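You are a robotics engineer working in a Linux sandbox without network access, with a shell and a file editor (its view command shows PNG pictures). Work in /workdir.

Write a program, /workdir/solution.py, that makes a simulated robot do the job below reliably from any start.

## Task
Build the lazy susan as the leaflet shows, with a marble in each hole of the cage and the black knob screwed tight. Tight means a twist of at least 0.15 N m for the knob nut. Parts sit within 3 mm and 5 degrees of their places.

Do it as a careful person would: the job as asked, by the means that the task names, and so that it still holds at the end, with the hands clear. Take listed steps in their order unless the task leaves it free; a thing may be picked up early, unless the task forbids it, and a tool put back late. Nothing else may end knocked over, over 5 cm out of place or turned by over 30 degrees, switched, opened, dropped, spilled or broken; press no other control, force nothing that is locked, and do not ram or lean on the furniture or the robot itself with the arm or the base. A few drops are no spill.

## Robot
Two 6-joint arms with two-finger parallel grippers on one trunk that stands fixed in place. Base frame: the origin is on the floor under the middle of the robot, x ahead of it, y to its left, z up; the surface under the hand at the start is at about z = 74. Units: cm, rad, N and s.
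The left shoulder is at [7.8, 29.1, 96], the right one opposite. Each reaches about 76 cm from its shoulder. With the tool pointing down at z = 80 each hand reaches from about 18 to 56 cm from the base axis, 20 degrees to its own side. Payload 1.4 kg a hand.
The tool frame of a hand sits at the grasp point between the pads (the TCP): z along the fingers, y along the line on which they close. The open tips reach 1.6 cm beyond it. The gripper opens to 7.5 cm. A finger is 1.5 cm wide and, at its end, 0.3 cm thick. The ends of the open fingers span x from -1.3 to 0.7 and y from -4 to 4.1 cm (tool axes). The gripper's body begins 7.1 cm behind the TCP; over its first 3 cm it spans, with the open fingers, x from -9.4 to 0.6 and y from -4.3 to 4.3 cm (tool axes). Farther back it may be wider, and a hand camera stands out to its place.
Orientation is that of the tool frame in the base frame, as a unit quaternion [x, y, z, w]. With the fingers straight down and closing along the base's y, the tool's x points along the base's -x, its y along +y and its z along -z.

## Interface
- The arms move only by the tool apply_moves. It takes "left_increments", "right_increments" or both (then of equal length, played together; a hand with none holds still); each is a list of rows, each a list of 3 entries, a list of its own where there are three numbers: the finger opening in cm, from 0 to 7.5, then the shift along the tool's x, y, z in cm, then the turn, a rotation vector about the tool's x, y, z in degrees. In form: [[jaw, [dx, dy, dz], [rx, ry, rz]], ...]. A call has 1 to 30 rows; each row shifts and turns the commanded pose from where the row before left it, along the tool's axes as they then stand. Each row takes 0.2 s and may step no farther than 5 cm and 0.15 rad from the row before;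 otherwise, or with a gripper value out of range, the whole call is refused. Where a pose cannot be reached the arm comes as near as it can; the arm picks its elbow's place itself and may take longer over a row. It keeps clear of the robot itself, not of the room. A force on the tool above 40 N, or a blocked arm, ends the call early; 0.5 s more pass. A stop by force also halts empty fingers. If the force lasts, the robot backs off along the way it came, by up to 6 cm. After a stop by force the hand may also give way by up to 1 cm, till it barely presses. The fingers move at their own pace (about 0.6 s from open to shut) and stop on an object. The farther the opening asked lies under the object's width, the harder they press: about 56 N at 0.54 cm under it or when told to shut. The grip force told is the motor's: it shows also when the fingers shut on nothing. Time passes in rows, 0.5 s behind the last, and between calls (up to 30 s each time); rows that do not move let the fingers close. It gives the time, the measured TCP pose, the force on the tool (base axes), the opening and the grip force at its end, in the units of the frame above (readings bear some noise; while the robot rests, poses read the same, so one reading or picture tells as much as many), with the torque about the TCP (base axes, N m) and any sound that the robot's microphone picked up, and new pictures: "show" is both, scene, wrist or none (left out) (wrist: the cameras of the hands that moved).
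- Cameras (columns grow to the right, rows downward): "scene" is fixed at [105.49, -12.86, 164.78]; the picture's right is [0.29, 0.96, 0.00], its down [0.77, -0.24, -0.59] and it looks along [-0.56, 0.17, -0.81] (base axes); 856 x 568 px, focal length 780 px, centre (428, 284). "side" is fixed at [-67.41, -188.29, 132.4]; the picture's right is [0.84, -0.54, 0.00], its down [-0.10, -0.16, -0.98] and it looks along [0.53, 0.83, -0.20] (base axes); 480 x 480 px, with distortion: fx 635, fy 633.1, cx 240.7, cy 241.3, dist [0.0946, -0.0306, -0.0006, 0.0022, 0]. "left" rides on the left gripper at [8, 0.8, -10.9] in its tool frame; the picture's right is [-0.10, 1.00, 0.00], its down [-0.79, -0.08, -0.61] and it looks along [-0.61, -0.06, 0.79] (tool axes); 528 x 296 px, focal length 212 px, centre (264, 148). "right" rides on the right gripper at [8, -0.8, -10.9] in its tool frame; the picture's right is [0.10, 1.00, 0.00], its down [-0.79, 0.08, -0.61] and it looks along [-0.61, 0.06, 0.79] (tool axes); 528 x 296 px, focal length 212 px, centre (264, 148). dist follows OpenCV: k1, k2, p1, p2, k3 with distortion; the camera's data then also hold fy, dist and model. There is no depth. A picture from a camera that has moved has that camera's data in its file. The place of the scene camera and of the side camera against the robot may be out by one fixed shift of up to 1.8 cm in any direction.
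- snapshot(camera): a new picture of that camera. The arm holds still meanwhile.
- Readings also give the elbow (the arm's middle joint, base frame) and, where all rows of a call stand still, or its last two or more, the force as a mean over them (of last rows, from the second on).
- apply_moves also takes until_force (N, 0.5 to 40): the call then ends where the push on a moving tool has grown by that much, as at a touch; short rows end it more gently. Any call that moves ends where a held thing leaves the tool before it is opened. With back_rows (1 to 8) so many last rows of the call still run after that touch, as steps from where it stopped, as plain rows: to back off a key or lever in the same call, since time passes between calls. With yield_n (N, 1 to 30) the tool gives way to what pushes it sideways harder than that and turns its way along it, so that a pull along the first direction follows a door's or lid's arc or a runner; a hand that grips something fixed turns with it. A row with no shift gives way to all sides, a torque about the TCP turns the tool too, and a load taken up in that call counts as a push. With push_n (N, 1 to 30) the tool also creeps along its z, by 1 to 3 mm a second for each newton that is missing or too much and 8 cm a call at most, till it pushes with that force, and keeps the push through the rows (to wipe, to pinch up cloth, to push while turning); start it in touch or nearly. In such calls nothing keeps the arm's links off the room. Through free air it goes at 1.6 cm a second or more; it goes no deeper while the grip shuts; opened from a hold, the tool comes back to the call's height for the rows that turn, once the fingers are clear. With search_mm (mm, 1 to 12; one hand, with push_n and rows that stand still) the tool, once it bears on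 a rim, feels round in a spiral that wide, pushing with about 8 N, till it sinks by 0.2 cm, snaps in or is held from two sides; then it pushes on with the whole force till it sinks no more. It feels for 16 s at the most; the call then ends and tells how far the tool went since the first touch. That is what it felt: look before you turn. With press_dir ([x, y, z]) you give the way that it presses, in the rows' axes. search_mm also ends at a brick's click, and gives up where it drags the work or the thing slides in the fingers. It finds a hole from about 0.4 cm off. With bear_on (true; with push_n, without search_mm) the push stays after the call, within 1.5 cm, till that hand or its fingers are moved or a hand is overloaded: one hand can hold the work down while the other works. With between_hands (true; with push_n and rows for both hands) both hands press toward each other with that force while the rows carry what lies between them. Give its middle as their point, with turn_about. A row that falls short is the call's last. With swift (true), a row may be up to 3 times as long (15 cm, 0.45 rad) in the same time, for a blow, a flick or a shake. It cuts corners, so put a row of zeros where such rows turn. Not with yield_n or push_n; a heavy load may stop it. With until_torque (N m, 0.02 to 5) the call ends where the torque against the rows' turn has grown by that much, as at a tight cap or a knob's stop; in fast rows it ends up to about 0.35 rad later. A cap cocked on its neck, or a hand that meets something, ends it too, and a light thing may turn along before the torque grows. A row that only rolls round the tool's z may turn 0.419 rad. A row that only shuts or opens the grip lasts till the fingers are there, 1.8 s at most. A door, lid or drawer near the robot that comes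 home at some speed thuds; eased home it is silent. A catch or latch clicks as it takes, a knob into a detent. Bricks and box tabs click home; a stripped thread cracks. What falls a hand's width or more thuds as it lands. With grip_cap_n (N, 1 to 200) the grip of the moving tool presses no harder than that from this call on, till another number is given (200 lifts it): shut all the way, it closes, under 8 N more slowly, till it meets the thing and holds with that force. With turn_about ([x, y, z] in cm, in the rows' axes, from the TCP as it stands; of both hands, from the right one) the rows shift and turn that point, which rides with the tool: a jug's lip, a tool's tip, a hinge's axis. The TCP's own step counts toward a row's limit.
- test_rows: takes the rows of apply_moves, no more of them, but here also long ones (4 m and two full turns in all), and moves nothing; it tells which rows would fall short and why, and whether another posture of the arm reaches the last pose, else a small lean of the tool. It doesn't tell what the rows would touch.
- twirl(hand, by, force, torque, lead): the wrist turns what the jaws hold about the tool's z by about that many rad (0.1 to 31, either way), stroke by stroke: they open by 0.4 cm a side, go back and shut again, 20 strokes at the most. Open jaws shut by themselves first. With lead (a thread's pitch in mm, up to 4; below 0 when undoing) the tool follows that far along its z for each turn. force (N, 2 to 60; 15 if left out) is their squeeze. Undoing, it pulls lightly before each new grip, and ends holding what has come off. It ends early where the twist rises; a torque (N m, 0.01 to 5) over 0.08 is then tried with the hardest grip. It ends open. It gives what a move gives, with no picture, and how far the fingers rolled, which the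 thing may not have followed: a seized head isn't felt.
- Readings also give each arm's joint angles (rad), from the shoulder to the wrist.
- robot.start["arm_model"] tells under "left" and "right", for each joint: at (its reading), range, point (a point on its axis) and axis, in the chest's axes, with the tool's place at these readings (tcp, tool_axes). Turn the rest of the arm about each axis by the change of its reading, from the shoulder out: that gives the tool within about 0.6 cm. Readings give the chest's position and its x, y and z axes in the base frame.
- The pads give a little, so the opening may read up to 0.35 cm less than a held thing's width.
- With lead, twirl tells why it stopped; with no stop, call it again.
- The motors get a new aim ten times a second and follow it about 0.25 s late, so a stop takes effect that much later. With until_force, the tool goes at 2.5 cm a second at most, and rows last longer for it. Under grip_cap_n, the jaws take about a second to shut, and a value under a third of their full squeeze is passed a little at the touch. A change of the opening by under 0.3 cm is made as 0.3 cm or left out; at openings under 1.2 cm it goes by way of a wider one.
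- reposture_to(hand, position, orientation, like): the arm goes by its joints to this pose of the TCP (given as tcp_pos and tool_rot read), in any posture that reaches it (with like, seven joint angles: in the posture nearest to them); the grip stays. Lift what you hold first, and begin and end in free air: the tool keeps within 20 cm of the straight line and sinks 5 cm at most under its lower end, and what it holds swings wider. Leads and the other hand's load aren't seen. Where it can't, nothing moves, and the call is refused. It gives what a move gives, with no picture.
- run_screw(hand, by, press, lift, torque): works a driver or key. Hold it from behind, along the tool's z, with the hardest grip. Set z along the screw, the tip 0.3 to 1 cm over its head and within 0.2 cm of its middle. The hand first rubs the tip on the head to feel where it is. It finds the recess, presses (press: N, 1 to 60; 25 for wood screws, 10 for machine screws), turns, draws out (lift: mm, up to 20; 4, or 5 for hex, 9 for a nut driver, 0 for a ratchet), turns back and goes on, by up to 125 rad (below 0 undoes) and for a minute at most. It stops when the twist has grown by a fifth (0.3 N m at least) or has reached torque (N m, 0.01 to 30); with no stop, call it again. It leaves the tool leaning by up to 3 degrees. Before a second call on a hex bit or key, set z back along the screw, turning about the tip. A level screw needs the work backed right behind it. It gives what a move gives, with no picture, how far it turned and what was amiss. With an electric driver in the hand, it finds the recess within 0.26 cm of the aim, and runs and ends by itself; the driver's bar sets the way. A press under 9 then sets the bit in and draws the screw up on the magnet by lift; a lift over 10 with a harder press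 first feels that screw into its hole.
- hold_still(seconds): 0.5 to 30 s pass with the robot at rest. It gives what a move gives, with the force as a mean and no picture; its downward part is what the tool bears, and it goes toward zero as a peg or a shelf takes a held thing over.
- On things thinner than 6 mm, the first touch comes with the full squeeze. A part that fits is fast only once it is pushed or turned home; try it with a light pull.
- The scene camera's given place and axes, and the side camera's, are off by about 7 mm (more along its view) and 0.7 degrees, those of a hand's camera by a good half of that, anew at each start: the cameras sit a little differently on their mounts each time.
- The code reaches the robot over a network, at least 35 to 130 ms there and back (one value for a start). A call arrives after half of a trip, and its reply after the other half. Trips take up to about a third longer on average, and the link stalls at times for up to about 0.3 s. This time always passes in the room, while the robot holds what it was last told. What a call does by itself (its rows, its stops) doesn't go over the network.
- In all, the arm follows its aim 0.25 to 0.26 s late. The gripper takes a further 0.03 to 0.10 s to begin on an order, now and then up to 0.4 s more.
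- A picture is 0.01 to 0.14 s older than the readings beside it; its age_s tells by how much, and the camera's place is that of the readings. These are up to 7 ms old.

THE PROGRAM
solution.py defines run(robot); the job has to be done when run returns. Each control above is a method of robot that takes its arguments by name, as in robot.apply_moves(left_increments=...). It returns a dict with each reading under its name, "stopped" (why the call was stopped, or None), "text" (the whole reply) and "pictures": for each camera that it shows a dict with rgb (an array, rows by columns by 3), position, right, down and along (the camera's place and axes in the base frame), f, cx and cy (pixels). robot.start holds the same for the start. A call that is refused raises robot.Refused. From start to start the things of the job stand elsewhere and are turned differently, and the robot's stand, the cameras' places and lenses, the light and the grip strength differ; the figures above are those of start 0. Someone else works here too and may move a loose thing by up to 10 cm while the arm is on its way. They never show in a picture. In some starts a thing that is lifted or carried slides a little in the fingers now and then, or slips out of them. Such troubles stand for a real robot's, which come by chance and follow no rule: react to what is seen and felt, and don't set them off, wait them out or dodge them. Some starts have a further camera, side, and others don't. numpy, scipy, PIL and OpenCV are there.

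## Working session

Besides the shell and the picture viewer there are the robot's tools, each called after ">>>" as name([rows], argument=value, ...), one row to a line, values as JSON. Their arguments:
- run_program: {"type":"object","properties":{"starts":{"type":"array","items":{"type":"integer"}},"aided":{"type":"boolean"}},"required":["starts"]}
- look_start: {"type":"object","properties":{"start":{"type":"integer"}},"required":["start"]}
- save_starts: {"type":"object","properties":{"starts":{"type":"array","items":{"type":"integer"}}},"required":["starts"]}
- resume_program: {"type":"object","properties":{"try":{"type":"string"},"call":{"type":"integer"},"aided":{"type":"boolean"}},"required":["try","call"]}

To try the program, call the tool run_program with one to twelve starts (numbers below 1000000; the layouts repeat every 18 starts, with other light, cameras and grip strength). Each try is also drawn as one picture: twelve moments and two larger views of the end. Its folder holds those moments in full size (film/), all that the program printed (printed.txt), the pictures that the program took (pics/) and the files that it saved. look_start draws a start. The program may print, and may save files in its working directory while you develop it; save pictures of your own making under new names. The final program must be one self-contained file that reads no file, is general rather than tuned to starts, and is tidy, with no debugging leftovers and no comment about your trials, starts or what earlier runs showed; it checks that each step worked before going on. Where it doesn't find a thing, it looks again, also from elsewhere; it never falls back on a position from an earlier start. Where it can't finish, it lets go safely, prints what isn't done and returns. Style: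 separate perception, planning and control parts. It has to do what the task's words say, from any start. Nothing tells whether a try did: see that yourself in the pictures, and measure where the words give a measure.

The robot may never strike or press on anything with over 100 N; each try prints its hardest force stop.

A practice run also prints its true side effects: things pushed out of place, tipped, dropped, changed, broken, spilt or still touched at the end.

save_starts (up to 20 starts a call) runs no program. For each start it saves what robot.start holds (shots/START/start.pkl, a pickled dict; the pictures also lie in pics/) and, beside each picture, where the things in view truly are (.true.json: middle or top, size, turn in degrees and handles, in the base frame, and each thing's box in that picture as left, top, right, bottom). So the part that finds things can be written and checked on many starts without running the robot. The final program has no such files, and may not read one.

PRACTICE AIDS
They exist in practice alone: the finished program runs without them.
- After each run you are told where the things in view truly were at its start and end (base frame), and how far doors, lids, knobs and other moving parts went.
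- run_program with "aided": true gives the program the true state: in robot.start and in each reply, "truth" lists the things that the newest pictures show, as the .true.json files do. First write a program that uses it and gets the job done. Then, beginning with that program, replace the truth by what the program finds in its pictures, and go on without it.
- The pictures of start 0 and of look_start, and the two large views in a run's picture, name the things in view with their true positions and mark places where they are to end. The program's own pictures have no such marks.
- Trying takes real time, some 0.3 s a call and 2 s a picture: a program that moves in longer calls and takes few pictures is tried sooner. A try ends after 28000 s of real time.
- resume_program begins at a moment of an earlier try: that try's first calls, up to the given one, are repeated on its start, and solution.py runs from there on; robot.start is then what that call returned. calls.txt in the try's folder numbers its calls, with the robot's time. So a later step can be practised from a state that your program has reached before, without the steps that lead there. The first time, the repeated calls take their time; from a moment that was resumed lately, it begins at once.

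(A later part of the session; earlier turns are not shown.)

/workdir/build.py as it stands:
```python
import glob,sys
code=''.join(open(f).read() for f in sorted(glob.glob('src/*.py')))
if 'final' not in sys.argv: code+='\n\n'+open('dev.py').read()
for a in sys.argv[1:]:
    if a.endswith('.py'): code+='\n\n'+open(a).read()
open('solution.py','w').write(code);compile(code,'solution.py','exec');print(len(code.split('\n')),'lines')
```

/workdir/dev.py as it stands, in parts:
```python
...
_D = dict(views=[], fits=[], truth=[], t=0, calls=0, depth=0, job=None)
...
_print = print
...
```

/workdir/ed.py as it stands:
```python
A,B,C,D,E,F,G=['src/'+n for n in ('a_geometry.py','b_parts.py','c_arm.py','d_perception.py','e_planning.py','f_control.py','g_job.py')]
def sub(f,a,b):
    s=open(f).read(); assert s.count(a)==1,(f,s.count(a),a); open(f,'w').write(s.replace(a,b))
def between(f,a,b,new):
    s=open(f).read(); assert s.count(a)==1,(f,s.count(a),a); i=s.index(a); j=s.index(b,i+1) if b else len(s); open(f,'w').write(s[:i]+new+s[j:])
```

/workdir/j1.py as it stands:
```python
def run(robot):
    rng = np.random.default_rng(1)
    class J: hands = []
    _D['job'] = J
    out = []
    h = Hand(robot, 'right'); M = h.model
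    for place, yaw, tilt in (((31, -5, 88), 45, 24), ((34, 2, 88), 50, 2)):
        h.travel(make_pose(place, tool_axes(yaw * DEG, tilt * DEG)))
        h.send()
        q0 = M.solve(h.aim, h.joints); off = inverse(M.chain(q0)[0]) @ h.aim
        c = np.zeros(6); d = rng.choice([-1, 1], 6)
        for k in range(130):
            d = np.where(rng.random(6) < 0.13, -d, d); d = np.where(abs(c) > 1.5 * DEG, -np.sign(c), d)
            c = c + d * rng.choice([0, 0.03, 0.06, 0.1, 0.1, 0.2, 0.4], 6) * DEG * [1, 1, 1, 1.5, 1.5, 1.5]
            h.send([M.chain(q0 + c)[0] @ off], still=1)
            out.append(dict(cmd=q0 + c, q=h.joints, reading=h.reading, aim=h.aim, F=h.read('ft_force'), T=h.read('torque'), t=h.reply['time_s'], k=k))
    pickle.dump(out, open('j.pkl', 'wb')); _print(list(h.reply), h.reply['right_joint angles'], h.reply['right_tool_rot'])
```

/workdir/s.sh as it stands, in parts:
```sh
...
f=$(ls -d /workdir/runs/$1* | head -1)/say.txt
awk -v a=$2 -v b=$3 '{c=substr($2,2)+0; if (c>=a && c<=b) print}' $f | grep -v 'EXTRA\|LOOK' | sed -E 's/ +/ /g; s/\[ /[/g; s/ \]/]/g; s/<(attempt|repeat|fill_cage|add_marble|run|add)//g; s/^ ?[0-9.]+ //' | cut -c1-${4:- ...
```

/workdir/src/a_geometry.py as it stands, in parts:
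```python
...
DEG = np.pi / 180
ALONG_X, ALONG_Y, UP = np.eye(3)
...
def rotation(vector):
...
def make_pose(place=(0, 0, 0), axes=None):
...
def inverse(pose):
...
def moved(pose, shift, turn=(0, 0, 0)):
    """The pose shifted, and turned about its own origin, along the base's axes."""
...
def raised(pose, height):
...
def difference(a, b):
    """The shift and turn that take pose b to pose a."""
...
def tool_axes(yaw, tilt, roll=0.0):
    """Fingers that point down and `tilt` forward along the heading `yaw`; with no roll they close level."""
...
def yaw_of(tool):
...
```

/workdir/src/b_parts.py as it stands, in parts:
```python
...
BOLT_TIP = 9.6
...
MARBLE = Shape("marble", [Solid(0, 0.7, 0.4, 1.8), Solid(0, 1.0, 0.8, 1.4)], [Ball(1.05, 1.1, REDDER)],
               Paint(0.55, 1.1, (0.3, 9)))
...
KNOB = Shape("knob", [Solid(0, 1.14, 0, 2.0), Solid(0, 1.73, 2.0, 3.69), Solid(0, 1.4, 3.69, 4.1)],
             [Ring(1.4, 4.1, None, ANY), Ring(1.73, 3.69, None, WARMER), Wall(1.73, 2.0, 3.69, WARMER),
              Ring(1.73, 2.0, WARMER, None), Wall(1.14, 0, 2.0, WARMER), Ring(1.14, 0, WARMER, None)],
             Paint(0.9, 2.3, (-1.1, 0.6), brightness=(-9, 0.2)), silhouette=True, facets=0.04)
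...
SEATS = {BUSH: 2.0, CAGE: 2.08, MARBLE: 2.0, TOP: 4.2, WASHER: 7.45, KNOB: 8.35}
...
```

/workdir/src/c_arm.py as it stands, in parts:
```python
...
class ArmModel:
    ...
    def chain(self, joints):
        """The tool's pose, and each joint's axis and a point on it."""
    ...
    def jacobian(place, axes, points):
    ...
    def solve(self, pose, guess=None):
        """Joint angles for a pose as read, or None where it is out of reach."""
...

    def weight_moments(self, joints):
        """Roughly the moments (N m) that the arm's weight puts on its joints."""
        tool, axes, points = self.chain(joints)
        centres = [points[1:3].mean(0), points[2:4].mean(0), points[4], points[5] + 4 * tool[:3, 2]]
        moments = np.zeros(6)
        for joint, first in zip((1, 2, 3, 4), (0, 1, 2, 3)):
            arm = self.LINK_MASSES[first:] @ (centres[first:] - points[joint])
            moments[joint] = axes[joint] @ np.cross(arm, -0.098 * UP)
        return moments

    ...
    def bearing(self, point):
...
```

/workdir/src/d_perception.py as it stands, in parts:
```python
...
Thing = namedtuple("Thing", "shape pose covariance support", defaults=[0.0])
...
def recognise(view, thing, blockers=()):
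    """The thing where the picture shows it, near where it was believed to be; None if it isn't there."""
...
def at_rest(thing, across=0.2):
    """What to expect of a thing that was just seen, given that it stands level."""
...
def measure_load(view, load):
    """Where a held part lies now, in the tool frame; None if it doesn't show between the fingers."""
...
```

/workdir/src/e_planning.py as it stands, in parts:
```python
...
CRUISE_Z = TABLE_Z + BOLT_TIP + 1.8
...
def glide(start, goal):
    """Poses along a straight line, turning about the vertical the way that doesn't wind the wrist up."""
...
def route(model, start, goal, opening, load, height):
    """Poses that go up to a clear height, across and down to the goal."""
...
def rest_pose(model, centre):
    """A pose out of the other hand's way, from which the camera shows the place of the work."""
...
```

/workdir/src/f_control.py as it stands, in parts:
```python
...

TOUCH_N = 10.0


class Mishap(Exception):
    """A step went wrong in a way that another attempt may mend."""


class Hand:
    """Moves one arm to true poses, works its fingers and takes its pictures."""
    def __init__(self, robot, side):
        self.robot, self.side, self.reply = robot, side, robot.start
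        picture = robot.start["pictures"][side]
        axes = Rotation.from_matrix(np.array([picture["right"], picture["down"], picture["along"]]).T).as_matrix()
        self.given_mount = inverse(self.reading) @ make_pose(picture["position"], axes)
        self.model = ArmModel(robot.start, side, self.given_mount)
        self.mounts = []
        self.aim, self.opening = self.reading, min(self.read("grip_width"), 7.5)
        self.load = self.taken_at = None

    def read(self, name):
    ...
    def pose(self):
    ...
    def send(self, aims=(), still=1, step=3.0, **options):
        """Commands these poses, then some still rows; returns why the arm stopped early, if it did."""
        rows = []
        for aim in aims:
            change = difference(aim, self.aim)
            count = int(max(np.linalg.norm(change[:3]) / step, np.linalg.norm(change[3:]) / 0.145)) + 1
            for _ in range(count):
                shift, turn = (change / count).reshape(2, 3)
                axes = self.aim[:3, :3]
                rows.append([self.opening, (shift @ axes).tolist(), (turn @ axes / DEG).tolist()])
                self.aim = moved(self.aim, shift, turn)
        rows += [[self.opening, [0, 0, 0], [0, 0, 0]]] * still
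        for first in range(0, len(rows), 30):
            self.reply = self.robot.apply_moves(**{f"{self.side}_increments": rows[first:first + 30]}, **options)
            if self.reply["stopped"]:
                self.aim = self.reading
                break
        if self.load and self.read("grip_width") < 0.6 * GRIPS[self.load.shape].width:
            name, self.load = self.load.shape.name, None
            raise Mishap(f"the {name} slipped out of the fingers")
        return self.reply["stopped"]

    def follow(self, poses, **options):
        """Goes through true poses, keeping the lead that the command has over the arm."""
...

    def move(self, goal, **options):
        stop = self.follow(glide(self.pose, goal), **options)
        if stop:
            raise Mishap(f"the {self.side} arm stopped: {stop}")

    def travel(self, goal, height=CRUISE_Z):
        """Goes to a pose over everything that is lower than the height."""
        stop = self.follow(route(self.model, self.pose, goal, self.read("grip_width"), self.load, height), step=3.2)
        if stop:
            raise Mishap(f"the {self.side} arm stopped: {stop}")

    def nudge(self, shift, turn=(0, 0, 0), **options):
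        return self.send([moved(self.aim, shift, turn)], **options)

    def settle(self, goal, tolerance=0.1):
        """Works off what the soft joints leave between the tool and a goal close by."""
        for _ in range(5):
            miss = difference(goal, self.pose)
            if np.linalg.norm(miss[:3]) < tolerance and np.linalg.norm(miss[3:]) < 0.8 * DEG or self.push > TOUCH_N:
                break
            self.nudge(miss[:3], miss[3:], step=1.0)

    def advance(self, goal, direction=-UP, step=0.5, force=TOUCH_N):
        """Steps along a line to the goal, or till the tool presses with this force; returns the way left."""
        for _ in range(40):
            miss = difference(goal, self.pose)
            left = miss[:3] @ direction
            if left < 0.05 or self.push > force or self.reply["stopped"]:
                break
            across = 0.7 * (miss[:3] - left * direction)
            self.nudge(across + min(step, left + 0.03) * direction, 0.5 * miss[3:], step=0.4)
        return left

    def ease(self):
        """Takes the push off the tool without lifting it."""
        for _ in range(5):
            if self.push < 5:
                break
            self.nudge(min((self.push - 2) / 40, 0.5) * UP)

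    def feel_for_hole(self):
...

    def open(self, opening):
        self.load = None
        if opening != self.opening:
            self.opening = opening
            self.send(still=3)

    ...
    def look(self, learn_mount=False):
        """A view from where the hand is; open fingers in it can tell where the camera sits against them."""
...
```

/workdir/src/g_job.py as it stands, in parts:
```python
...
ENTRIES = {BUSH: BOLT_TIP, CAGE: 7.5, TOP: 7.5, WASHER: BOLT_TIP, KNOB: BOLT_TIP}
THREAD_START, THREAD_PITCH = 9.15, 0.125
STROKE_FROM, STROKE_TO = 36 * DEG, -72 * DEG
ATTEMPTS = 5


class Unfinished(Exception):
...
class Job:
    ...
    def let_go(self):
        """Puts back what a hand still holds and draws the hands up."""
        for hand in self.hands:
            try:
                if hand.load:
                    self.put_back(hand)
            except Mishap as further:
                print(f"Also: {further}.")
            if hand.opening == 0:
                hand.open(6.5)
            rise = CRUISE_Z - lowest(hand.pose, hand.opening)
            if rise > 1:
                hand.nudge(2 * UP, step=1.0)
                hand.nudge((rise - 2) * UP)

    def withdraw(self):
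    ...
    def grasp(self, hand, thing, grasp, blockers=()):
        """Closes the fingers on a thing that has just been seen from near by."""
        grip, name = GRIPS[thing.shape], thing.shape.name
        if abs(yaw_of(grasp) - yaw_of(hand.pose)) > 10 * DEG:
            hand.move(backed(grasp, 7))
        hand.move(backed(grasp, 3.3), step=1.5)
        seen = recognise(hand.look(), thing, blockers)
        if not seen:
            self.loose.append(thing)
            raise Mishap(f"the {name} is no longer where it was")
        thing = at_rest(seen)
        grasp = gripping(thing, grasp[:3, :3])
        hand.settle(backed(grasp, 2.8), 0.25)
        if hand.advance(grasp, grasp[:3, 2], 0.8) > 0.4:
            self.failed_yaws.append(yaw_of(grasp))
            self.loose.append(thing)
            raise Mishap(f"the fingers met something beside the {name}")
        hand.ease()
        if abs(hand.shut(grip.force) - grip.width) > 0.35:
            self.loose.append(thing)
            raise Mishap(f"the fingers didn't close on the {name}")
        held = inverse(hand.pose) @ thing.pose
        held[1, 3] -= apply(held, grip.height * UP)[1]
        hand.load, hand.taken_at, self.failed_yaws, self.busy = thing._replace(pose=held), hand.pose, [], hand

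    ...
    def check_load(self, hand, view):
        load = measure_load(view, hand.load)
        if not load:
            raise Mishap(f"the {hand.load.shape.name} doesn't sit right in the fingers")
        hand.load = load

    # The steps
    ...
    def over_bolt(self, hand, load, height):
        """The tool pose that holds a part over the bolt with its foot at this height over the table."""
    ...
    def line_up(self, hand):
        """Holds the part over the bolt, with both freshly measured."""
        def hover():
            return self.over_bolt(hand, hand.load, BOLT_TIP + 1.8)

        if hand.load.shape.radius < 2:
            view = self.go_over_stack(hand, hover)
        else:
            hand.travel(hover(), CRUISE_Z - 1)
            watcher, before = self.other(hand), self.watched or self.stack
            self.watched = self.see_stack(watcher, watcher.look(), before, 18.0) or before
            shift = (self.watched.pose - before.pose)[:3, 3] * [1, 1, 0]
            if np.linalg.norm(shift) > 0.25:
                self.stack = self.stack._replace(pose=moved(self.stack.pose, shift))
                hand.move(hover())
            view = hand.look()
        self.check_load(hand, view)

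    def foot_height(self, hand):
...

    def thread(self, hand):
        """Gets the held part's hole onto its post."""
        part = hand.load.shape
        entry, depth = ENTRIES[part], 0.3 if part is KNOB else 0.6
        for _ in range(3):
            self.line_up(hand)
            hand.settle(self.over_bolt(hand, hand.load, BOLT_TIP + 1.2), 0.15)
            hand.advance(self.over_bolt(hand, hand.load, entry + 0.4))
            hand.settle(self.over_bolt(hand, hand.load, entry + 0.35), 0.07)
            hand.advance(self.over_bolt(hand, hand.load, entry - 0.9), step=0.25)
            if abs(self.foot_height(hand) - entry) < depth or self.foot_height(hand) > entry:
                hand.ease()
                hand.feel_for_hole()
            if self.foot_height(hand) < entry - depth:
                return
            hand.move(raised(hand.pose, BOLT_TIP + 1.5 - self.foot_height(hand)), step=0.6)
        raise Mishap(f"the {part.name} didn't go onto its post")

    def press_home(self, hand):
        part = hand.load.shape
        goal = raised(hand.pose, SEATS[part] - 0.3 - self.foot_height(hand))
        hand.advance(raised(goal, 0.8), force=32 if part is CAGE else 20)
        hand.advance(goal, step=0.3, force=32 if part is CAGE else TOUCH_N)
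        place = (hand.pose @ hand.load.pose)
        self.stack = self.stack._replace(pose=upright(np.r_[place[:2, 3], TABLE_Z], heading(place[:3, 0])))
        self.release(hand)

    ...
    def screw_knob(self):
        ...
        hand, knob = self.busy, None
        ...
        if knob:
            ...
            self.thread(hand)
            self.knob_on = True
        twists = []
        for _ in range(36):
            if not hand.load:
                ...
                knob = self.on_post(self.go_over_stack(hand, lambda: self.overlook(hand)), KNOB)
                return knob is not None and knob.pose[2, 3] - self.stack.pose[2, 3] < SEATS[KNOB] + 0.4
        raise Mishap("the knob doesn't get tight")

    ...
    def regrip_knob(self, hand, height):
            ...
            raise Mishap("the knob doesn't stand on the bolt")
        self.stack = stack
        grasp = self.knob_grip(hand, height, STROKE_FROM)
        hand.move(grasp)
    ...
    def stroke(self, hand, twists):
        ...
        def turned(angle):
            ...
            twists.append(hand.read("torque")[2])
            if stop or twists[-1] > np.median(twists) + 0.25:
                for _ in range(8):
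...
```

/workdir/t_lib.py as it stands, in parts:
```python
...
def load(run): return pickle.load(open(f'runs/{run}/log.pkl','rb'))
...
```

```bash
cd /workdir && grep -n 'thread\|press_home' runs/018_start1/say.txt | sed -E 's/ +/ /g; s/\[ /[/g; s/ \]/]/g; s/<(attempt|repeat|fill_cage|add_marble|run|add)//g' | cut -d' ' -f3- | cut -c1-140 | head -120
```

```text
c125 LOOK 45 right go_over_stack<line_up<thread
c126 . r settle<thread n 4 p [29.81 -5.96 88.65] yt 45 38 lag [-0.56 0.65 -0.96] F [-0.8 1. -3.2] Tz 0.06 w 1.83 
c127 . r settle<thread n 2 p [30.24 -5.89 89.12] yt 44 39 lag [-0.32 0.77 -0.91] F [-0.8 0.4 -3.7] Tz -0.04 w 1.83 
c128 . r settle<thread n 2 p [30.26 -5.92 89.21] yt 45 39 lag [-0.07 0.86 -0.76] F [1.3 2.2 -2.9] Tz -0.09 w 1.83 
c129 . r settle<thread n 2 p [30.09 -5.77 89.37] yt 45 40 lag [0.01 1.09 -0.46] F [4.6 2.3 -1.1] Tz -0.01 w 1.83 
c130 . r settle<thread n 2 p [30.01 -6.04 89.2] yt 45 39 lag [0. 1.07 -0.34] F [-2.3 -1.7 -0.6] Tz -0.02 w 1.83 
c131 . r advance<thread n 3 p [29.72 -6.19 88.49] yt 45 38 lag [-0.28 0.9 -0.56] F [-1. -1.3 2.] Tz 0.01 w 1.83 
c132 . r advance<thread n 2 p [29.96 -6.16 88.26] yt 45 38 lag [-0.24 0.8 -0.53] F [-0.7 0.1 3.] Tz -0.02 w 1.83 
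c133 . r settle<thread n 2 p [30.13 -6.06 88.2] yt 45 39 lag [-0.12 0.76 -0.54] F [0. 2.6 1.6] Tz -0.08 w 1.83 
c134 . r settle<thread n 2 p [29.98 -6.07 88.09] yt 45 39 lag [-0.15 0.69 -0.67] F [3.5 3.4 -0.7] Tz -0.06 w 1.83 
c135 . r settle<thread n 2 p [29.96 -6. 88.1] yt 45 39 lag [-0.2 0.71 -0.78] F [0.4 -0.2 -3.4] Tz 0.04 w 1.83 
c136 . r settle<thread n 2 p [30.04 -6.08 88.3] yt 45 39 lag [-0.16 0.64 -0.7] F [1.1 2.2 -2.1] Tz -0.04 w 1.83 
c137 . r settle<thread n 2 p [30.01 -6.05 88.27] yt 45 39 lag [-0.17 0.59 -0.65] F [1.1 1.2 0.1] Tz 0.01 w 1.83 
c138 . r advance<thread n 2 p [29.97 -5.98 88.15] yt 45 39 lag [-0.2 0.64 -0.52] F [-0.4 0.2 1.7] Tz 0.0 w 1.83 
c139 . r advance<thread n 2 p [30.02 -6.08 87.96] yt 45 39 lag [-0.18 0.57 -0.46] F [-0.2 -0.1 2.4] Tz 0.02 w 1.83 
c140 . r advance<thread n 2 p [30.07 -6.03 87.73] yt 45 39 lag [-0.12 0.57 -0.44] F [-0.2 -1. 2.8] Tz 0.01 w 1.83 
c141 . r advance<thread n 2 p [30.06 -5.94 87.52] yt 45 39 lag [-0.07 0.64 -0.4] F [-0.1 -0.6 3.] Tz 0.02 w 1.83 
c142 . r advance<thread n 2 p [30.13 -5.98 87.23] yt 45 39 lag [0.04 0.66 -0.44] F [-2.7 -3. 0.5] Tz 0.07 w 1.83 
c143 . r advance<thread n 2 p [30.04 -5.9 87.06] yt 45 39 lag [0.03 0.76 -0.36] F [1. 0.1 3.] Tz 0.06 w 1.83 
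c144 . r advance<thread n 2 p [30.04 -5.97 86.92] yt 45 39 lag [0.06 0.77 -0.37] F [0.1 0.6 3.2] Tz 0.03 w 1.83 
c145 . r advance<press_home n 3 p [30.01 -5.96 86.42] yt 45 39 lag [0.03 0.78 -0.37] F [-0.7 -0.3 3.2] Tz 0.08 w 1.83 
c146 . r advance<press_home n 3 p [30. -5.94 86.02] yt 45 40 lag [-0.01 0.8 -0.27] F [0.6 -0.7 3.6] Tz 0.07 w 1.83 
c147 . r advance<press_home n 3 p [30.12 -6.03 85.63] yt 45 40 lag [0.08 0.72 -0.16] F [0.2 0.7 3.3] Tz -0.01 w 1.83 
c148 . r advance<press_home n 3 p [30.1 -6.01 85.23] yt 45 40 lag [0.11 0.7 -0.06] F [-0.4 0.9 3.2] Tz 0.03 w 1.83 
c149 . r advance<press_home n 3 p [30.04 -6. 84.7] yt 45 40 lag [0.09 0.69 -0.09] F [0.1 0.5 3.5] Tz -0.01 w 1.83 
c150 . r advance<press_home n 3 p [30.04 -5.93 84.15] yt 45 39 lag [0.08 0.74 -0.14] F [-1. -1.4 2.2] Tz 0.03 w 1.83 
c151 . r advance<press_home n 3 p [30.01 -5.9 83.58] yt 45 39 lag [0.05 0.79 -0.22] F [1.9 0.3 3.5] Tz 0.05 w 1.83 
c152 . r advance<press_home n 3 p [30.07 -6.01 83.17] yt 45 39 lag [0.09 0.73 -0.12] F [0.3 -0.4 3.6] Tz 0.05 w 1.83 
c153 . r advance<press_home n 3 p [30.14 -6.04 82.58] yt 45 39 lag [0.18 0.67 -0.21] F [0.2 0. 3.7] Tz -0.05 w 1.83 
c154 . r advance<press_home n 3 p [30.09 -5.99 82.24] yt 45 40 lag [0.19 0.67 -0.05] F [0.9 1.2 3.] Tz -0.02 w 1.83 
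c155 . r advance<press_home n 3 p [30.1 -6. 81.69] yt 45 40 lag [0.23 0.64 -0.1] F [-0.5 0.9 3.] Tz -0.03 w 1.83 
c156 . r advance<press_home n 3 p [30.09 -5.94 81.31] yt 45 39 lag [0.26 0.68 0.02] F [-2.7 -2.8 1.1] Tz -0.02 w 1.83 
c157 . r advance<press_home n 3 p [30.14 -6.03 80.78] yt 45 39 lag [0.34 0.61 -0.02] F [0.5 0.6 3.2] Tz 0.0 w 1.83 
c158 . r advance<press_home n 2 p [30.02 -5.91 80.44] yt 45 39 lag [0.29 0.68 -0.05] F [1.9 0.2 4.1] Tz 0.05 w 1.83 
c159 . r advance<press_home n 2 p [30.02 -5.92 80.24] yt 45 39 lag [0.27 0.71 0.04] F [-1.2 -2.5 9.2] Tz 0.03 w 1.83 
c160 . r advance<press_home n 2 p [30.14 -5.94 80.15] yt 45 40 lag [0.38 0.73 0.25] F [-6.6 -6.7 22.1] Tz -0.06 w 1.83 
c161 . r ease<release<press_home n 2 p [30.13 -5.84 80.28] yt 45 40 lag [0.36 0.84 -0.12] F [-3.3 -3.4 3.7] Tz 0.01 w 1.83 
c162 . r open<release<press_home n 3 p [29.87 -6.07 80.09] yt 45 39 lag [0.11 0.61 -0.32] F [-0.8 -2.7 -0.7] Tz 0.05 w 4.05 
c163 . r move<release<press_home n 4 p [29.8 -5.99 82.5] yt 45 39 lag [0.03 0.68 -0.41] F [0.7 0.2 -4.1] Tz 0.06 w 4.05 
c182 . r travel<line_up<thread n 21 p [29.44 -6.48 86.51] yt 46 21 lag [-0.17 0.54 -0.5] F [3.9 3. -2.] Tz 0.1 w 3.66 
c183 LOOK 51 left line_up<thread
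c184 LOOK 52 right line_up<thread
c185 . r settle<thread n 3 p [29.97 -6.18 87.33] yt 45 24 lag [-0.19 0.55 -0.55] F [5.2 2.5 -1.5] Tz 0.09 w 3.66 
c186 . r advance<thread n 3 p [30.01 -6.06 87.01] yt 45 24 lag [-0.18 0.67 -0.36] F [1.7 -0.3 1.6] Tz 0.07 w 3.66 
c187 . r advance<thread n 3 p [30. -6.23 86.55] yt 45 24 lag [-0.19 0.58 -0.32] F [0. -1. 1.7] Tz 0.07 w 3.66 
c188 . r advance<thread n 3 p [29.85 -6.2 86.07] yt 45 24 lag [-0.34 0.58 -0.3] F [0.3 -0.2 1.8] Tz 0.08 w 3.66 
c189 . r advance<thread n 3 p [29.98 -6.15 85.43] yt 45 24 lag [-0.32 0.61 -0.45] F [-1.2 -1.8 0.3] Tz 0.05 w 3.66 
c190 . r advance<thread n 3 p [30.09 -6.14 85.] yt 45 24 lag [-0.23 0.64 -0.38] F [0.5 -0.6 2.3] Tz 0.03 w 3.63 
c191 . r advance<thread n 3 p [30.13 -6.27 84.43] yt 45 24 lag [-0.14 0.54 -0.45] F [-0.7 0. 0.6] Tz 0.04 w 3.63 
c192 . r settle<thread n 2 p [29.94 -6.23 84.39] yt 45 24 lag [-0.19 0.49 -0.52] F [2.3 1.9 -0.4] Tz 0.03 w 3.63 
c193 . r settle<thread n 2 p [29.98 -6.27 84.39] yt 45 24 lag [-0.21 0.39 -0.59] F [1.3 1. -2.1] Tz 0.02 w 3.63 
c194 . r settle<thread n 2 p [29.97 -6.14 84.43] yt 45 24 lag [-0.25 0.43 -0.62] F [-0.6 -2. -3.2] Tz 0.03 w 3.63 
c195 . r advance<thread n 2 p [30.07 -6.11 84.35] yt 45 24 lag [-0.18 0.48 -0.45] F [-3.2 -3.4 -1.2] Tz -0.02 w 3.63 
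c196 . r advance<thread n 2 p [30.03 -6.11 84.16] yt 45 24 lag [-0.17 0.53 -0.39] F [0.2 -1.1 2.1] Tz 0.03 w 3.63 
c197 . r advance<thread n 2 p [30.01 -6.12 84.1] yt 45 24 lag [-0.17 0.58 -0.2] F [1.3 0.7 9.7] Tz 0.01 w 3.63 
c198 . r advance<thread n 2 p [30.12 -6.18 84.05] yt 45 24 lag [-0.04 0.55 -0.] F [-0.4 -0.5 14.4] Tz -0.05 w 3.63 
c199 . r ease<thread n 2 p [30.13 -6.16 84.12] yt 45 24 lag [-0.03 0.57 -0.23] F [-0.2 1.6 5.5] Tz -0.01 w 3.63 
c200 . r ease<thread n 2 p [30.12 -6.14 84.13] yt 45 24 lag [-0.05 0.6 -0.31] F [-0.4 0.3 5.2] Tz -0.02 w 3.63 
c201 . r ease<thread n 2 p [30.11 -6.12 84.14] yt 45 24 lag [-0.06 0.62 -0.38] F [-0.4 0.7 2.1] Tz 0.01 w 3.63 
c202 . r feel_for_hole<thread n 1 p [30.17 -6.51 84.1] yt 45 29 lag [0.03 0.22 -0.36] F [4.8 2. 5.7] Tz 0.01 w 3.63 the right tool went sinc
c203 . r feel_for_hole<thread n 1 p [30.17 -6.51 84.1] yt 45 29 lag [0. 0. 0.] F [4.5 1.9 6.1] Tz 0.07 w 3.63 
c204 . r move<thread n 7 p [28.88 -7.61 86.63] yt 45 25 lag [-1.31 -1.11 -1.09] F [1. -0.7 -5.6] Tz 0.07 w 3.63 
c205 . r travel<line_up<thread n 4 p [30.19 -6.16 87.91] yt 45 24 lag [-1.14 -1.09 -1.18] F [-3.7 -5.1 -1.7] Tz 0.07 w 3.63 
c206 LOOK 53 left line_up<thread
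c207 LOOK 54 right line_up<thread
c208 . r settle<thread n 2 p [29.63 -6.57 87.26] yt 45 24 lag [-1.46 -1.4 -1.27] F [4.3 3.1 -0.8] Tz 0.08 w 3.63 
c209 . r settle<thread n 2 p [30.02 -6.29 87.35] yt 44 25 lag [-1.44 -1.5 -1.3] F [-4. -2.2 -1.2] Tz 0.04 w 3.63 
c210 . r advance<thread n 3 p [30.03 -6.1 87.04] yt 45 26 lag [-1.41 -1.39 -1.1] F [0. -0.3 1.9] Tz 0.06 w 3.63 
c211 . r advance<thread n 3 p [29.94 -6.19 86.59] yt 45 26 lag [-1.48 -1.42 -1.05] F [0.2 -0.9 1.6] Tz 0.11 w 3.63 
c212 . r advance<thread n 3 p [29.85 -6.15 85.96] yt 45 26 lag [-1.61 -1.37 -1.18] F [0.3 -1.3 1.6] Tz 0.08 w 3.63 
c213 . r advance<thread n 3 p [29.99 -6.24 85.53] yt 45 26 lag [-1.57 -1.44 -1.12] F [0.6 1.5 1.2] Tz -0.01 w 3.63 
c214 . r advance<thread n 3 p [30. -6.18 84.96] yt 45 26 lag [-1.58 -1.41 -1.19] F [-1.2 -0.5 0.7] Tz -0.03 w 3.63 
c215 . r advance<thread n 3 p [29.99 -6.32 84.58] yt 45 26 lag [-1.59 -1.54 -1.08] F [-0.5 0.3 2.] Tz -0.04 w 3.63 
c216 . r advance<thread n 2 p [29.95 -6.21 84.42] yt 45 25 lag [-1.63 -1.52 -1.13] F [-3.3 -2.6 -1.4] Tz -0.07 w 3.63 
c217 . r advance<thread n 2 p [30. -6.21 84.22] yt 45 25 lag [-1.61 -1.55 -1.08] F [-0.1 0.1 0.5] Tz -0.02 w 3.63 
c218 . r advance<thread n 2 p [29.98 -6.25 83.99] yt 45 25 lag [-1.62 -1.59 -1.06] F [-1.2 0. 2.8] Tz -0.05 w 3.63 
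c219 . r advance<thread n 2 p [29.93 -6.27 83.74] yt 45 26 lag [-1.69 -1.66 -1.06] F [-0.7 -0.7 1.1] Tz -0.04 w 3.63 
c220 . r advance<thread n 2 p [29.98 -6.25 83.49] yt 45 26 lag [-1.67 -1.7 -1.06] F [-0.4 0.2 1.3] Tz -0.04 w 3.63 
c221 . r advance<thread n 2 p [29.92 -6.2 83.24] yt 45 26 lag [-1.75 -1.69 -1.06] F [0.1 -0.2 2.2] Tz -0.06 w 3.63 
c222 . r advance<press_home n 3 p [29.89 -6.17 82.92] yt 45 26 lag [-1.79 -1.66 -0.88] F [-2.1 -2.6 10.2] Tz -0.05 w 3.63 
c223 . r advance<press_home n 3 p [29.89 -6.22 82.53] yt 45 26 lag [-1.81 -1.69 -0.77] F [-3.3 -3.9 16.6] Tz -0.06 w 3.63 
c224 . r advance<press_home n 3 p [29.97 -6.27 82.05] yt 45 26 lag [-1.75 -1.77 -0.75] F [-2.4 -2.3 16.1] Tz -0.09 w 3.63 
c225 . r advance<press_home n 3 p [29.98 -6.3 81.58] yt 45 25 lag [-1.71 -1.85 -0.72] F [-4.9 -3.8 16.4] Tz -0.1 w 3.63 
c226 . r advance<press_home n 3 p [29.96 -6.27 81.13] yt 45 26 lag [-1.69 -1.89 -0.67] F [-3. -3. 16.3] Tz -0.13 w 3.63 
c227 . r advance<press_home n 3 p [29.88 -6.15 80.65] yt 45 26 lag [-1.74 -1.82 -0.65] F [-2.8 -4.3 16.4] Tz -0.02 w 3.63 
c228 . r advance<press_home n 3 p [29.91 -6.22 80.09] yt 45 26 lag [-1.74 -1.85 -0.71] F [-4. -4. 17.1] Tz -0.05 w 3.63 
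c229 . r advance<press_home n 3 p [29.87 -6.13 79.54] yt 45 26 lag [-1.79 -1.78 -0.76] F [-2.7 -4.1 18.] Tz -0.02 w 3.63 
c230 . r advance<press_home n 2 p [29.89 -6.18 79.17] yt 45 26 lag [-1.8 -1.78 -0.73] F [-4.2 -2.6 16.4] Tz -0.03 w 3.63 
c231 . r advance<press_home n 2 p [29.91 -6.2 78.88] yt 45 26 lag [-1.81 -1.78 -0.72] F [-3.4 -2.7 16.7] Tz -0.04 w 3.63 
c232 . r advance<press_home n 2 p [29.89 -6.12 78.55] yt 45 26 lag [-1.84 -1.71 -0.75] F [-6.2 -7.4 16.9] Tz -0.09 w 3.63 
c233 . r advance<press_home n 2 p [29.91 -6.16 78.43] yt 45 26 lag [-1.83 -1.69 -0.66] F [-6.6 -6.9 22.9] Tz -0.05 w 3.63 
c234 . r advance<press_home n 2 p [29.92 -6.18 78.43] yt 45 26 lag [-1.82 -1.69 -0.58] F [-6.4 -6.3 23.5] Tz -0.09 w 3.63 
c235 . r advance<press_home n 2 p [29.93 -6.19 78.39] yt 45 26 lag [-1.81 -1.69 -0.54] F [-6.2 -7. 27.9] Tz -0.07 w 3.63 
c236 . r ease<release<press_home n 2 p [29.99 -6.2 78.53] yt 45 26 lag [-1.76 -1.69 -0.9] F [-4.4 -3.1 12.] Tz -0.18 w 3.63 
c237 . r ease<release<press_home n 2 p [30.03 -6.19 78.6] yt 45 26 lag [-1.72 -1.68 -1.08] F [-1.1 -0.4 4.5] Tz -0.14 w 3.63 
c238 . r open<release<press_home n 3 p [30.07 -6.17 78.6] yt 45 26 lag [-1.67 -1.66 -1.07] F [-1.6 -1.1 1.7] Tz -0.03 w 6.03 
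c239 . r move<release<press_home n 4 p [30.19 -5.87 80.79] yt 45 26 lag [-1.55 -1.36 -1.38] F [0.6 0.2 -3.6] Tz -0.03 w 6.03 
c423 . l travel<line_up<thread n 15 p [29.96 -5.2 88.71] yt -56 14 lag [-0.27 0.41 -0.58] F [3.5 -5.1 -3.4] Tz -0.05 w 4.23 
c424 LOOK 85 right line_up<thread
c425 LOOK 86 left line_up<thread
c426 . l settle<thread n 2 p [29.94 -5.56 88.29] yt -57 15 lag [-0.2 0.34 -0.11] F [0.9 -0.7 -1.] Tz 0.0 w 4.23 
c427 . l settle<thread n 2 p [29.98 -5.44 87.65] yt -56 14 lag [-0.11 0.42 -0.29] F [-5.6 7.3 -4.9] Tz -0.06 w 4.23 
c428 . l settle<thread n 2 p [29.87 -5.54 87.73] yt -56 15 lag [-0.12 0.39 -0.39] F [-0.4 1.5 -2.6] Tz -0.05 w 4.23 
c429 . l advance<thread n 3 p [29.84 -5.58 87.35] yt -56 15 lag [-0.13 0.31 -0.27] F [0.3 -0.2 -1.9] Tz -0.03 w 4.23 
c430 . l advance<thread n 3 p [29.82 -5.51 86.9] yt -56 15 lag [-0.15 0.32 -0.22] F [-0.2 1.1 -0.9] Tz -0.01 w 4.23 
c431 . l advance<thread n 3 p [29.85 -5.6 86.42] yt -56 15 lag [-0.14 0.21 -0.2] F [1. -1. -1.1] Tz -0.04 w 4.23 
c432 . l advance<thread n 3 p [29.8 -5.52 85.97] yt -56 15 lag [-0.17 0.21 -0.15] F [0.1 0.9 -1.1] Tz -0.02 w 4.23 
c433 . l advance<thread n 3 p [29.79 -5.4 85.5] yt -56 15 lag [-0.22 0.3 -0.11] F [-0.7 2.4 -1.7] Tz 0.01 w 4.23 
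c434 . l advance<thread n 3 p [29.76 -5.53 85.] yt -56 15 lag [-0.29 0.23 -0.11] F [-2.3 3.1 -1.3] Tz 0.07 w 4.23 
c435 . l advance<thread n 2 p [29.85 -5.51 84.86] yt -56 15 lag [-0.25 0.22 -0.15] F [-2.7 2.9 -1.7] Tz 0.05 w 4.23 
c436 . l advance<thread n 2 p [29.82 -5.55 84.63] yt -56 15 lag [-0.26 0.16 -0.13] F [-0.7 0.4 -0.7] Tz 0.02 w 4.23 
c437 . l advance<thread n 2 p [29.79 -5.48 84.42] yt -56 15 lag [-0.29 0.18 -0.09] F [-4.1 5.6 -2.1] Tz 0.06 w 4.23 
c438 . l advance<thread n 2 p [29.76 -5.44 84.1] yt -56 14 lag [-0.34 0.22 -0.16] F [-0.5 -0.1 -0.4] Tz 0.05 w 4.23 
c439 . l advance<thread n 2 p [29.8 -5.43 83.75] yt -56 14 lag [-0.34 0.25 -0.25] F [1.2 -1.3 -1.7] Tz 0.05 w 4.23 
c440 . l advance<thread n 2 p [29.74 -5.49 83.64] yt -56 14 lag [-0.41 0.23 -0.21] F [-1.8 2.6 -2.7] Tz 0.03 w 4.23 
c441 . l advance<press_home n 3 p [29.78 -5.42 83.28] yt -56 14 lag [-0.38 0.3 -0.07] F [-0.9 0.5 -0.5] Tz 0.06 w 4.23 
c442 . l advance<press_home n 3 p [29.74 -5.46 82.66] yt -56 14 lag [-0.39 0.3 -0.19] F [-2.5 2.9 -1.3] Tz 0.0 w 4.23 
c443 . l advance<press_home n 3 p [29.76 -5.43 82.2] yt -56 14 lag [-0.38 0.36 -0.15] F [0.4 0.4 -0.5] Tz 0.03 w 4.23 
c444 . l advance<press_home n 3 p [29.69 -5.47 81.69] yt -56 14 lag [-0.44 0.36 -0.16] F [-0.2 0.4 -0.2] Tz 0.04 w 4.23 
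c445 . l advance<press_home n 2 p [29.63 -5.5 81.36] yt -57 15 lag [-0.54 0.33 -0.19] F [0.5 0.2 1.3] Tz 0.04 w 4.23 
```

```bash
cd /workdir && cat > p1.py <<'EOF'
from ed import *
sub(C,'''    def weight_moments(self, joints):''','''    def swing(self, joints, point, shift):
        """The tool's turn when the three big joints alone shift a point that rides on it."""
        _, axes, points = self.chain(joints)
        slope = self.jacobian(point, axes[:3], points[:3])
        return slope[3:] @ np.linalg.solve(slope[:3], shift)

    def weight_moments(self, joints):''')

sub(F,'''TOUCH_N = 10.0
''','''TOUCH_N = 10.0
STIFFNESS = 30.0  # N for each cm that the command lies beyond a touch
OUT_OF_REACH = "out of reach"
''')
sub(F,'''        self.load = self.taken_at = None
''','''        self.load = self.taken_at = self.stop = None
''')
sub(F,'''            if self.reply["stopped"]:
                self.aim = self.reading
                break
''','''            self.stop = self.reply["stopped"] or (OUT_OF_REACH if OUT_OF_REACH in self.reply["text"] else None)
            if self.stop:
                self.aim = self.reading
                break
''')
sub(F,'''        return self.reply["stopped"]

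''','''        return self.stop

''')
between(F,'    def move(self, goal, **options):','    def open(self, opening):','''    def move(self, goal, **options):
        if self.follow(glide(self.pose, goal), **options) and not self.is_near(goal):
            raise Mishap(f"the {self.side} arm stopped: {self.stop}")

    def travel(self, goal, height=CRUISE_Z):
        """Goes to a pose over everything that is lower than the height."""
        for _ in range(2):
            poses = route(self.model, self.pose, goal, self.read("grip_width"), self.load, height)
            if not self.follow(poses, step=3.2) or self.is_near(goal):
                return
            if self.stop != OUT_OF_REACH:
                break
        raise Mishap(f"the {self.side} arm stopped: {self.stop}")

    def is_near(self, goal):
        """Whether the arm, at the edge of its reach, has got near enough to a pose."""
        return self.stop == OUT_OF_REACH and np.linalg.norm(difference(goal, self.pose)[:3]) < 3

    @property
    def foot(self):
        """The pose that fine moves steer, in the tool frame: that of the held part, or else the tool's own."""
        return self.load.pose if self.load else np.eye(4)

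    def miss(self, goal):
        return difference(goal @ self.foot, self.pose @ self.foot)

    def swing(self, shift):
        return self.model.swing(self.joints, (self.reading @ self.foot)[:3, 3], shift)

    def nudge(self, shift, turn=(0, 0, 0), step=1.0):
        return self.send([moved(self.aim @ self.foot, shift, turn) @ inverse(self.foot)], step=step)

    def creep(self, shift):
        """Shifts by the big joints alone: they follow finely, whereas those of the wrist stick and slip."""
        return self.nudge(shift, self.swing(shift), step=0.5)

    def settle(self, goal, tolerance=0.1):
        """Works off what the soft joints leave between the tool and a goal close by."""
        for _ in range(7):
            shift, turn = self.miss(goal).reshape(2, 3)
            if np.linalg.norm(shift) < tolerance and not askew(turn) or self.push > TOUCH_N:
                break
            if askew(turn - self.swing(shift)):
                self.nudge(0.9 * shift, 0.8 * turn)
            else:
                self.creep(0.9 * shift)

    def advance(self, goal, direction=-UP, step=0.5, force=TOUCH_N, finely=False):
        """Steps along a line to the goal, or till the tool presses with this force; returns the way left."""
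        for _ in range(40):
            shift, turn = self.miss(goal).reshape(2, 3)
            left = shift @ direction
            if left < 0.05 or self.push > force or self.stop not in (None, OUT_OF_REACH):
                break
            across, along = 0.6 * (shift - left * direction), min(step, left + 0.03) * direction
            if finely:
                self.creep(across + along)
            else:
                self.nudge(across + along, self.swing(across) + 0.6 * turn * askew(turn), step=0.4)
        return left

    def ease(self):
        """Takes the push off the tool without lifting it."""
        for _ in range(5):
            if self.push < 5:
                break
            self.nudge(min((self.push - 2) / (1.3 * STIFFNESS), 0.5) * UP)

''')
sub(F,'''class Mishap(Exception):''','''def askew(turn):
    """Whether a turn that is missing matters to a round part."""
    return np.linalg.norm(turn * [1, 1, 0.4]) > 1.3 * DEG


class Mishap(Exception):''')

sub(G,'''                hand.nudge(2 * UP, step=1.0)
                hand.nudge((rise - 2) * UP)
''','''                hand.nudge(2 * UP)
                hand.nudge((rise - 2) * UP, step=3.0)
''')
sub(G,'''        load = measure_load(view, hand.load)
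        if not load:
            raise Mishap(f"the {hand.load.shape.name} doesn't sit right in the fingers")
        hand.load = load
''','''        load = measure_load(view, hand.load)
        if not load and hand.load.shape is not MARBLE:
            raise Mishap(f"the {hand.load.shape.name} doesn't sit right in the fingers")
        hand.load = load or hand.load
''')
between(G,'    def thread(self, hand):','    def press_home(self, hand):','''    def probe(self, hand, rim, offset):
        """Lowers the held part at the end of its post, this far off the axis; returns where its foot stops."""
        def at(height):
            return moved(self.over_bolt(hand, hand.load, rim + height), offset)

        hand.settle(at(0.4), 0.07)
        hand.advance(at(-0.35), step=0.2, force=9, finely=True)
        hand.advance(at(-0.9), step=0.25, force=9)
        return self.foot_height(hand)

    def lift_off(self, hand):
        hand.creep((0.45 + max(hand.push, 0) / STIFFNESS) * UP)

    def thread(self, hand):
        """Gets the held part's hole onto its post, probing round about if it comes down on the post's end."""
        part = hand.load.shape
        for offsets in PROBES:
            rim, depth = ENTRIES[part], 0.6
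            self.line_up(hand)
            hand.settle(self.over_bolt(hand, hand.load, BOLT_TIP + 1.2), 0.2)
            hand.advance(self.over_bolt(hand, hand.load, rim + 0.5))
            if part is KNOB:
                # The knob sinks too little for the camera's height to tell, so the bolt's end is felt first.
                rim, depth = self.probe(hand, rim, 0.7 * hand.pose[:3, 1] * [1, 1, 0]), 0.25
                self.lift_off(hand)
            for offset in offsets:
                height = self.probe(hand, rim, offset)
                if height < rim - depth:
                    return
                if height > rim + 0.7:
                    break
                self.lift_off(hand)
            hand.move(raised(hand.pose, BOLT_TIP + 1.5 - self.foot_height(hand)), step=0.6)
        raise Mishap(f"the {part.name} didn't go onto its post")

''')
sub(G,'''THREAD_START, THREAD_PITCH = 9.15, 0.125
''','''# Offsets from a post's axis to try in turn; each list follows a fresh measurement.
PROBES = [[radius * rotation(2 * np.pi * k / count * UP)[0] for radius, count in rings for k in range(count)]
          for rings in ([(0, 2), (0.18, 5)], [(0, 1), (0.15, 4), (0.32, 9)], [(0, 1), (0.22, 6), (0.45, 12)])]
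THREAD_START, THREAD_PITCH = 9.15, 0.125
''')
sub(G,'''            self.knob_on = True
        twists = []
''','''            hand.ease()
            self.knob_on = True
        twists = [FREE_TWIST] * 3
''')
sub(G,'''STROKE_FROM, STROKE_TO = 36 * DEG, -72 * DEG
''','''STROKE_FROM, STROKE_TO = 36 * DEG, -72 * DEG
# In N m: about what the wrist's friction reads as, and how far beyond that the knob is turned.
FREE_TWIST, TIGHT_TWIST = 0.08, 0.35
''')
sub(G,"knob.pose[2, 3] - self.stack.pose[2, 3] < SEATS[KNOB] + 0.4","knob.pose[2, 3] - self.stack.pose[2, 3] < SEATS[KNOB] + 0.5")
between(G,'''        view = hand.look()
        knob = Thing(KNOB, self.stack.pose @ make_pose(height * UP), spread''','''        self.stack = stack
''','''        knob = Thing(KNOB, self.stack.pose @ make_pose(height * UP), None)
        stack = recognise(hand.look(), at_rest(self.stack), [knob])
        if not stack:
            raise Mishap("the stack isn't where it was")
''')
between(G,'''            if stop or twists[-1] > np.median(twists) + 0.25:''','''def run(robot):''','''            free = np.median(twists)
            if stop or twists[-1] > free + 0.6 * TIGHT_TWIST:
                for _ in range(8):
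                    if hand.read("torque")[2] > free + TIGHT_TWIST:
                        break
                    hand.follow([turned(yaw_of(hand.pose) - yaw_of(start) - 2 * DEG)], still=2)
                if hand.read("torque")[2] > free + 0.7 * TIGHT_TWIST:
                    return True
        return False


''')
EOF
python p1.py && python build.py && for s in 0 1 2 3; do grep 'press_home' runs/018_start$s/say.txt | grep 'w 3.[67]' | grep advance | sed -E 's/.*F \[ *([-0-9.]+) +([-0-9.]+) +([-0-9.]+) *\].*/\3/' | tr '\n' ' '; echo; done
cat > b1.py <<'EOF'
def run(robot):
    class J: hands = []
    _D['job'] = J
    h = Hand(robot, 'right'); M = h.model; out = []
    l = Hand(robot, 'left'); l.travel(rest_pose(l.model, np.array([30., 0, 74])))
    h.travel(make_pose((34, -25, 92), tool_axes(0, 0)))
    first = True
    for z in (76, 86, 94):
      for y in (-34, -24, -14, -5, 3):
        for swing, tilt in ((0, 0), (0, 30), (-60, 0), (50, 0)):
            poses = []
            for x in [30] + list(np.arange(28, 7, -1.0)):
                p = np.array([x, y, z]); poses.append(make_pose(p, tool_axes(M.bearing(p) + swing * DEG, tilt * DEG)))
            rows, a = [], h.aim
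            for P in poses:
                c = difference(P, a); rows.append([7.5, (c[:3] @ a[:3, :3]).tolist(), (c[3:] @ a[:3, :3] / DEG).tolist()]); a = P
            try: r = robot.test_rows(right_increments=rows); t = r['text'] if isinstance(r, dict) else str(r)
            except robot.Refused as e: t = 'REF ' + str(e)
            if first: _print(r if not isinstance(r, dict) else list(r), t[:600]); first = False
            out.append((z, y, swing, tilt, t, poses))
    pickle.dump(out, open('b.pkl', 'wb'))
EOF
python build.py b1.py
```

```text
1700 lines
1. 0.7 13.2 18.6 18.7 18.2 17.7 17.5 17.7 17. 17.3 19.6 21.6 
10.2 16.6 16.1 16.4 16.3 16.4 17.1 18. 16.4 16.7 16.9 22.9 23.5 27.9 
7.1 14.2 13. 13.8 14.4 14.4 13.9 15. 14.4 13.9 14.8 18.1 20.5 20.1 
9. 15.9 17.4 18.1 17.6 18.6 17.5 19. 17.7 17.8 22.2 26. 29.8 29.6 
1723 lines
```

>>> run_program(starts=[1], aided=true)

```text
start 1: the program ran to its end; ended at 16 s after 62 calls; force stops 0; side effects: none; picture: runs/020_start1/film.png
truly, at the start (base frame, cm): turntable base middle [57.0, -15.5, 78.8], turned -13.0 degrees; bush middle [65.5, -52.0, 77.3], turned -90.0 degrees; marble cage middle [62.0, -40.0, 75.6], turned -90.0 degrees; marble middle [46.5, -34.7, 76.2], turned 140.0 degrees; marble middle [50.5, -39.8, 75.9], turned 180.0 degrees; marble middle [26.8, -47.5, 75.1], turned -53.0 degrees; marble middle [39.6, -31.2, 75.1], turned 158.0 degrees; marble middle [27.0, -34.2, 75.1], turned 49.0 degrees; marble middle [45.6, -46.5, 76.2], turned 98.0 degrees; turntable top middle [54.4, 12.7, 76.2], turned -94.0 degrees; thick washer middle [58.0, -52.0, 75.0], turned -90.0 degrees; knob nut middle [41.5, -57.1, 76.0], turned 119.0 degrees; turntable tray middle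 [54.4, 12.7, 74.7], turned -94.0 degrees; marble tray middle [56.5, -43.5, 75.0], turned -90.0 degrees; yellow t-shirt middle [51.7, -73.7, 76.3], its own corners (two of the hem, then the upper outer ends) [[53.7, -82.5, 74.2], [59.6, -75.5, 75.5], [60.5, -68.1, 75.1], [41.6, -77.1, 74.1]], the middle of its top edge [55.0, -62.9, 75.4], 24% lying open
truly, at the end (base frame, cm): turntable base middle [57.0, -15.5, 78.8], turned -13.0 degrees; bush middle [65.5, -52.0, 77.3], turned -90.0 degrees; marble cage middle [62.0, -40.0, 75.6], turned -90.0 degrees; marble middle [46.5, -34.7, 76.2], turned 140.0 degrees; marble middle [50.5, -39.8, 75.9], turned 180.0 degrees; marble middle [26.8, -47.5, 75.1], turned -53.0 degrees; marble middle [39.6, -31.2, 75.1], turned 158.0 degrees; marble middle [27.0, -34.2, 75.1], turned 49.0 degrees; marble middle [45.6, -46.5, 76.2], turned 98.0 degrees; turntable top middle [54.4, 12.7, 76.2], turned -94.0 degrees; thick washer middle [58.0, -52.0, 75.0], turned -90.0 degrees; knob nut middle [41.5, -57.1, 76.0], turned 119.0 degrees; marble tray middle [56.5, -43.5, 75.0], turned -90.0 degrees; turntable tray middle [54.4, 12.7, 74.7], turned -94.0 degrees
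['stopped', 'text', 'right hand would fall short', 'truth', 'pictures'] right hand would fall short: row 11, 12, 13, 14, 15, 16, 17, 18, 19, 20, 21, 22 (row 11: the arm would meet the robot's body; short by 1.3 cm and 0.017 rad; no clear posture reaches the last pose from here)
```

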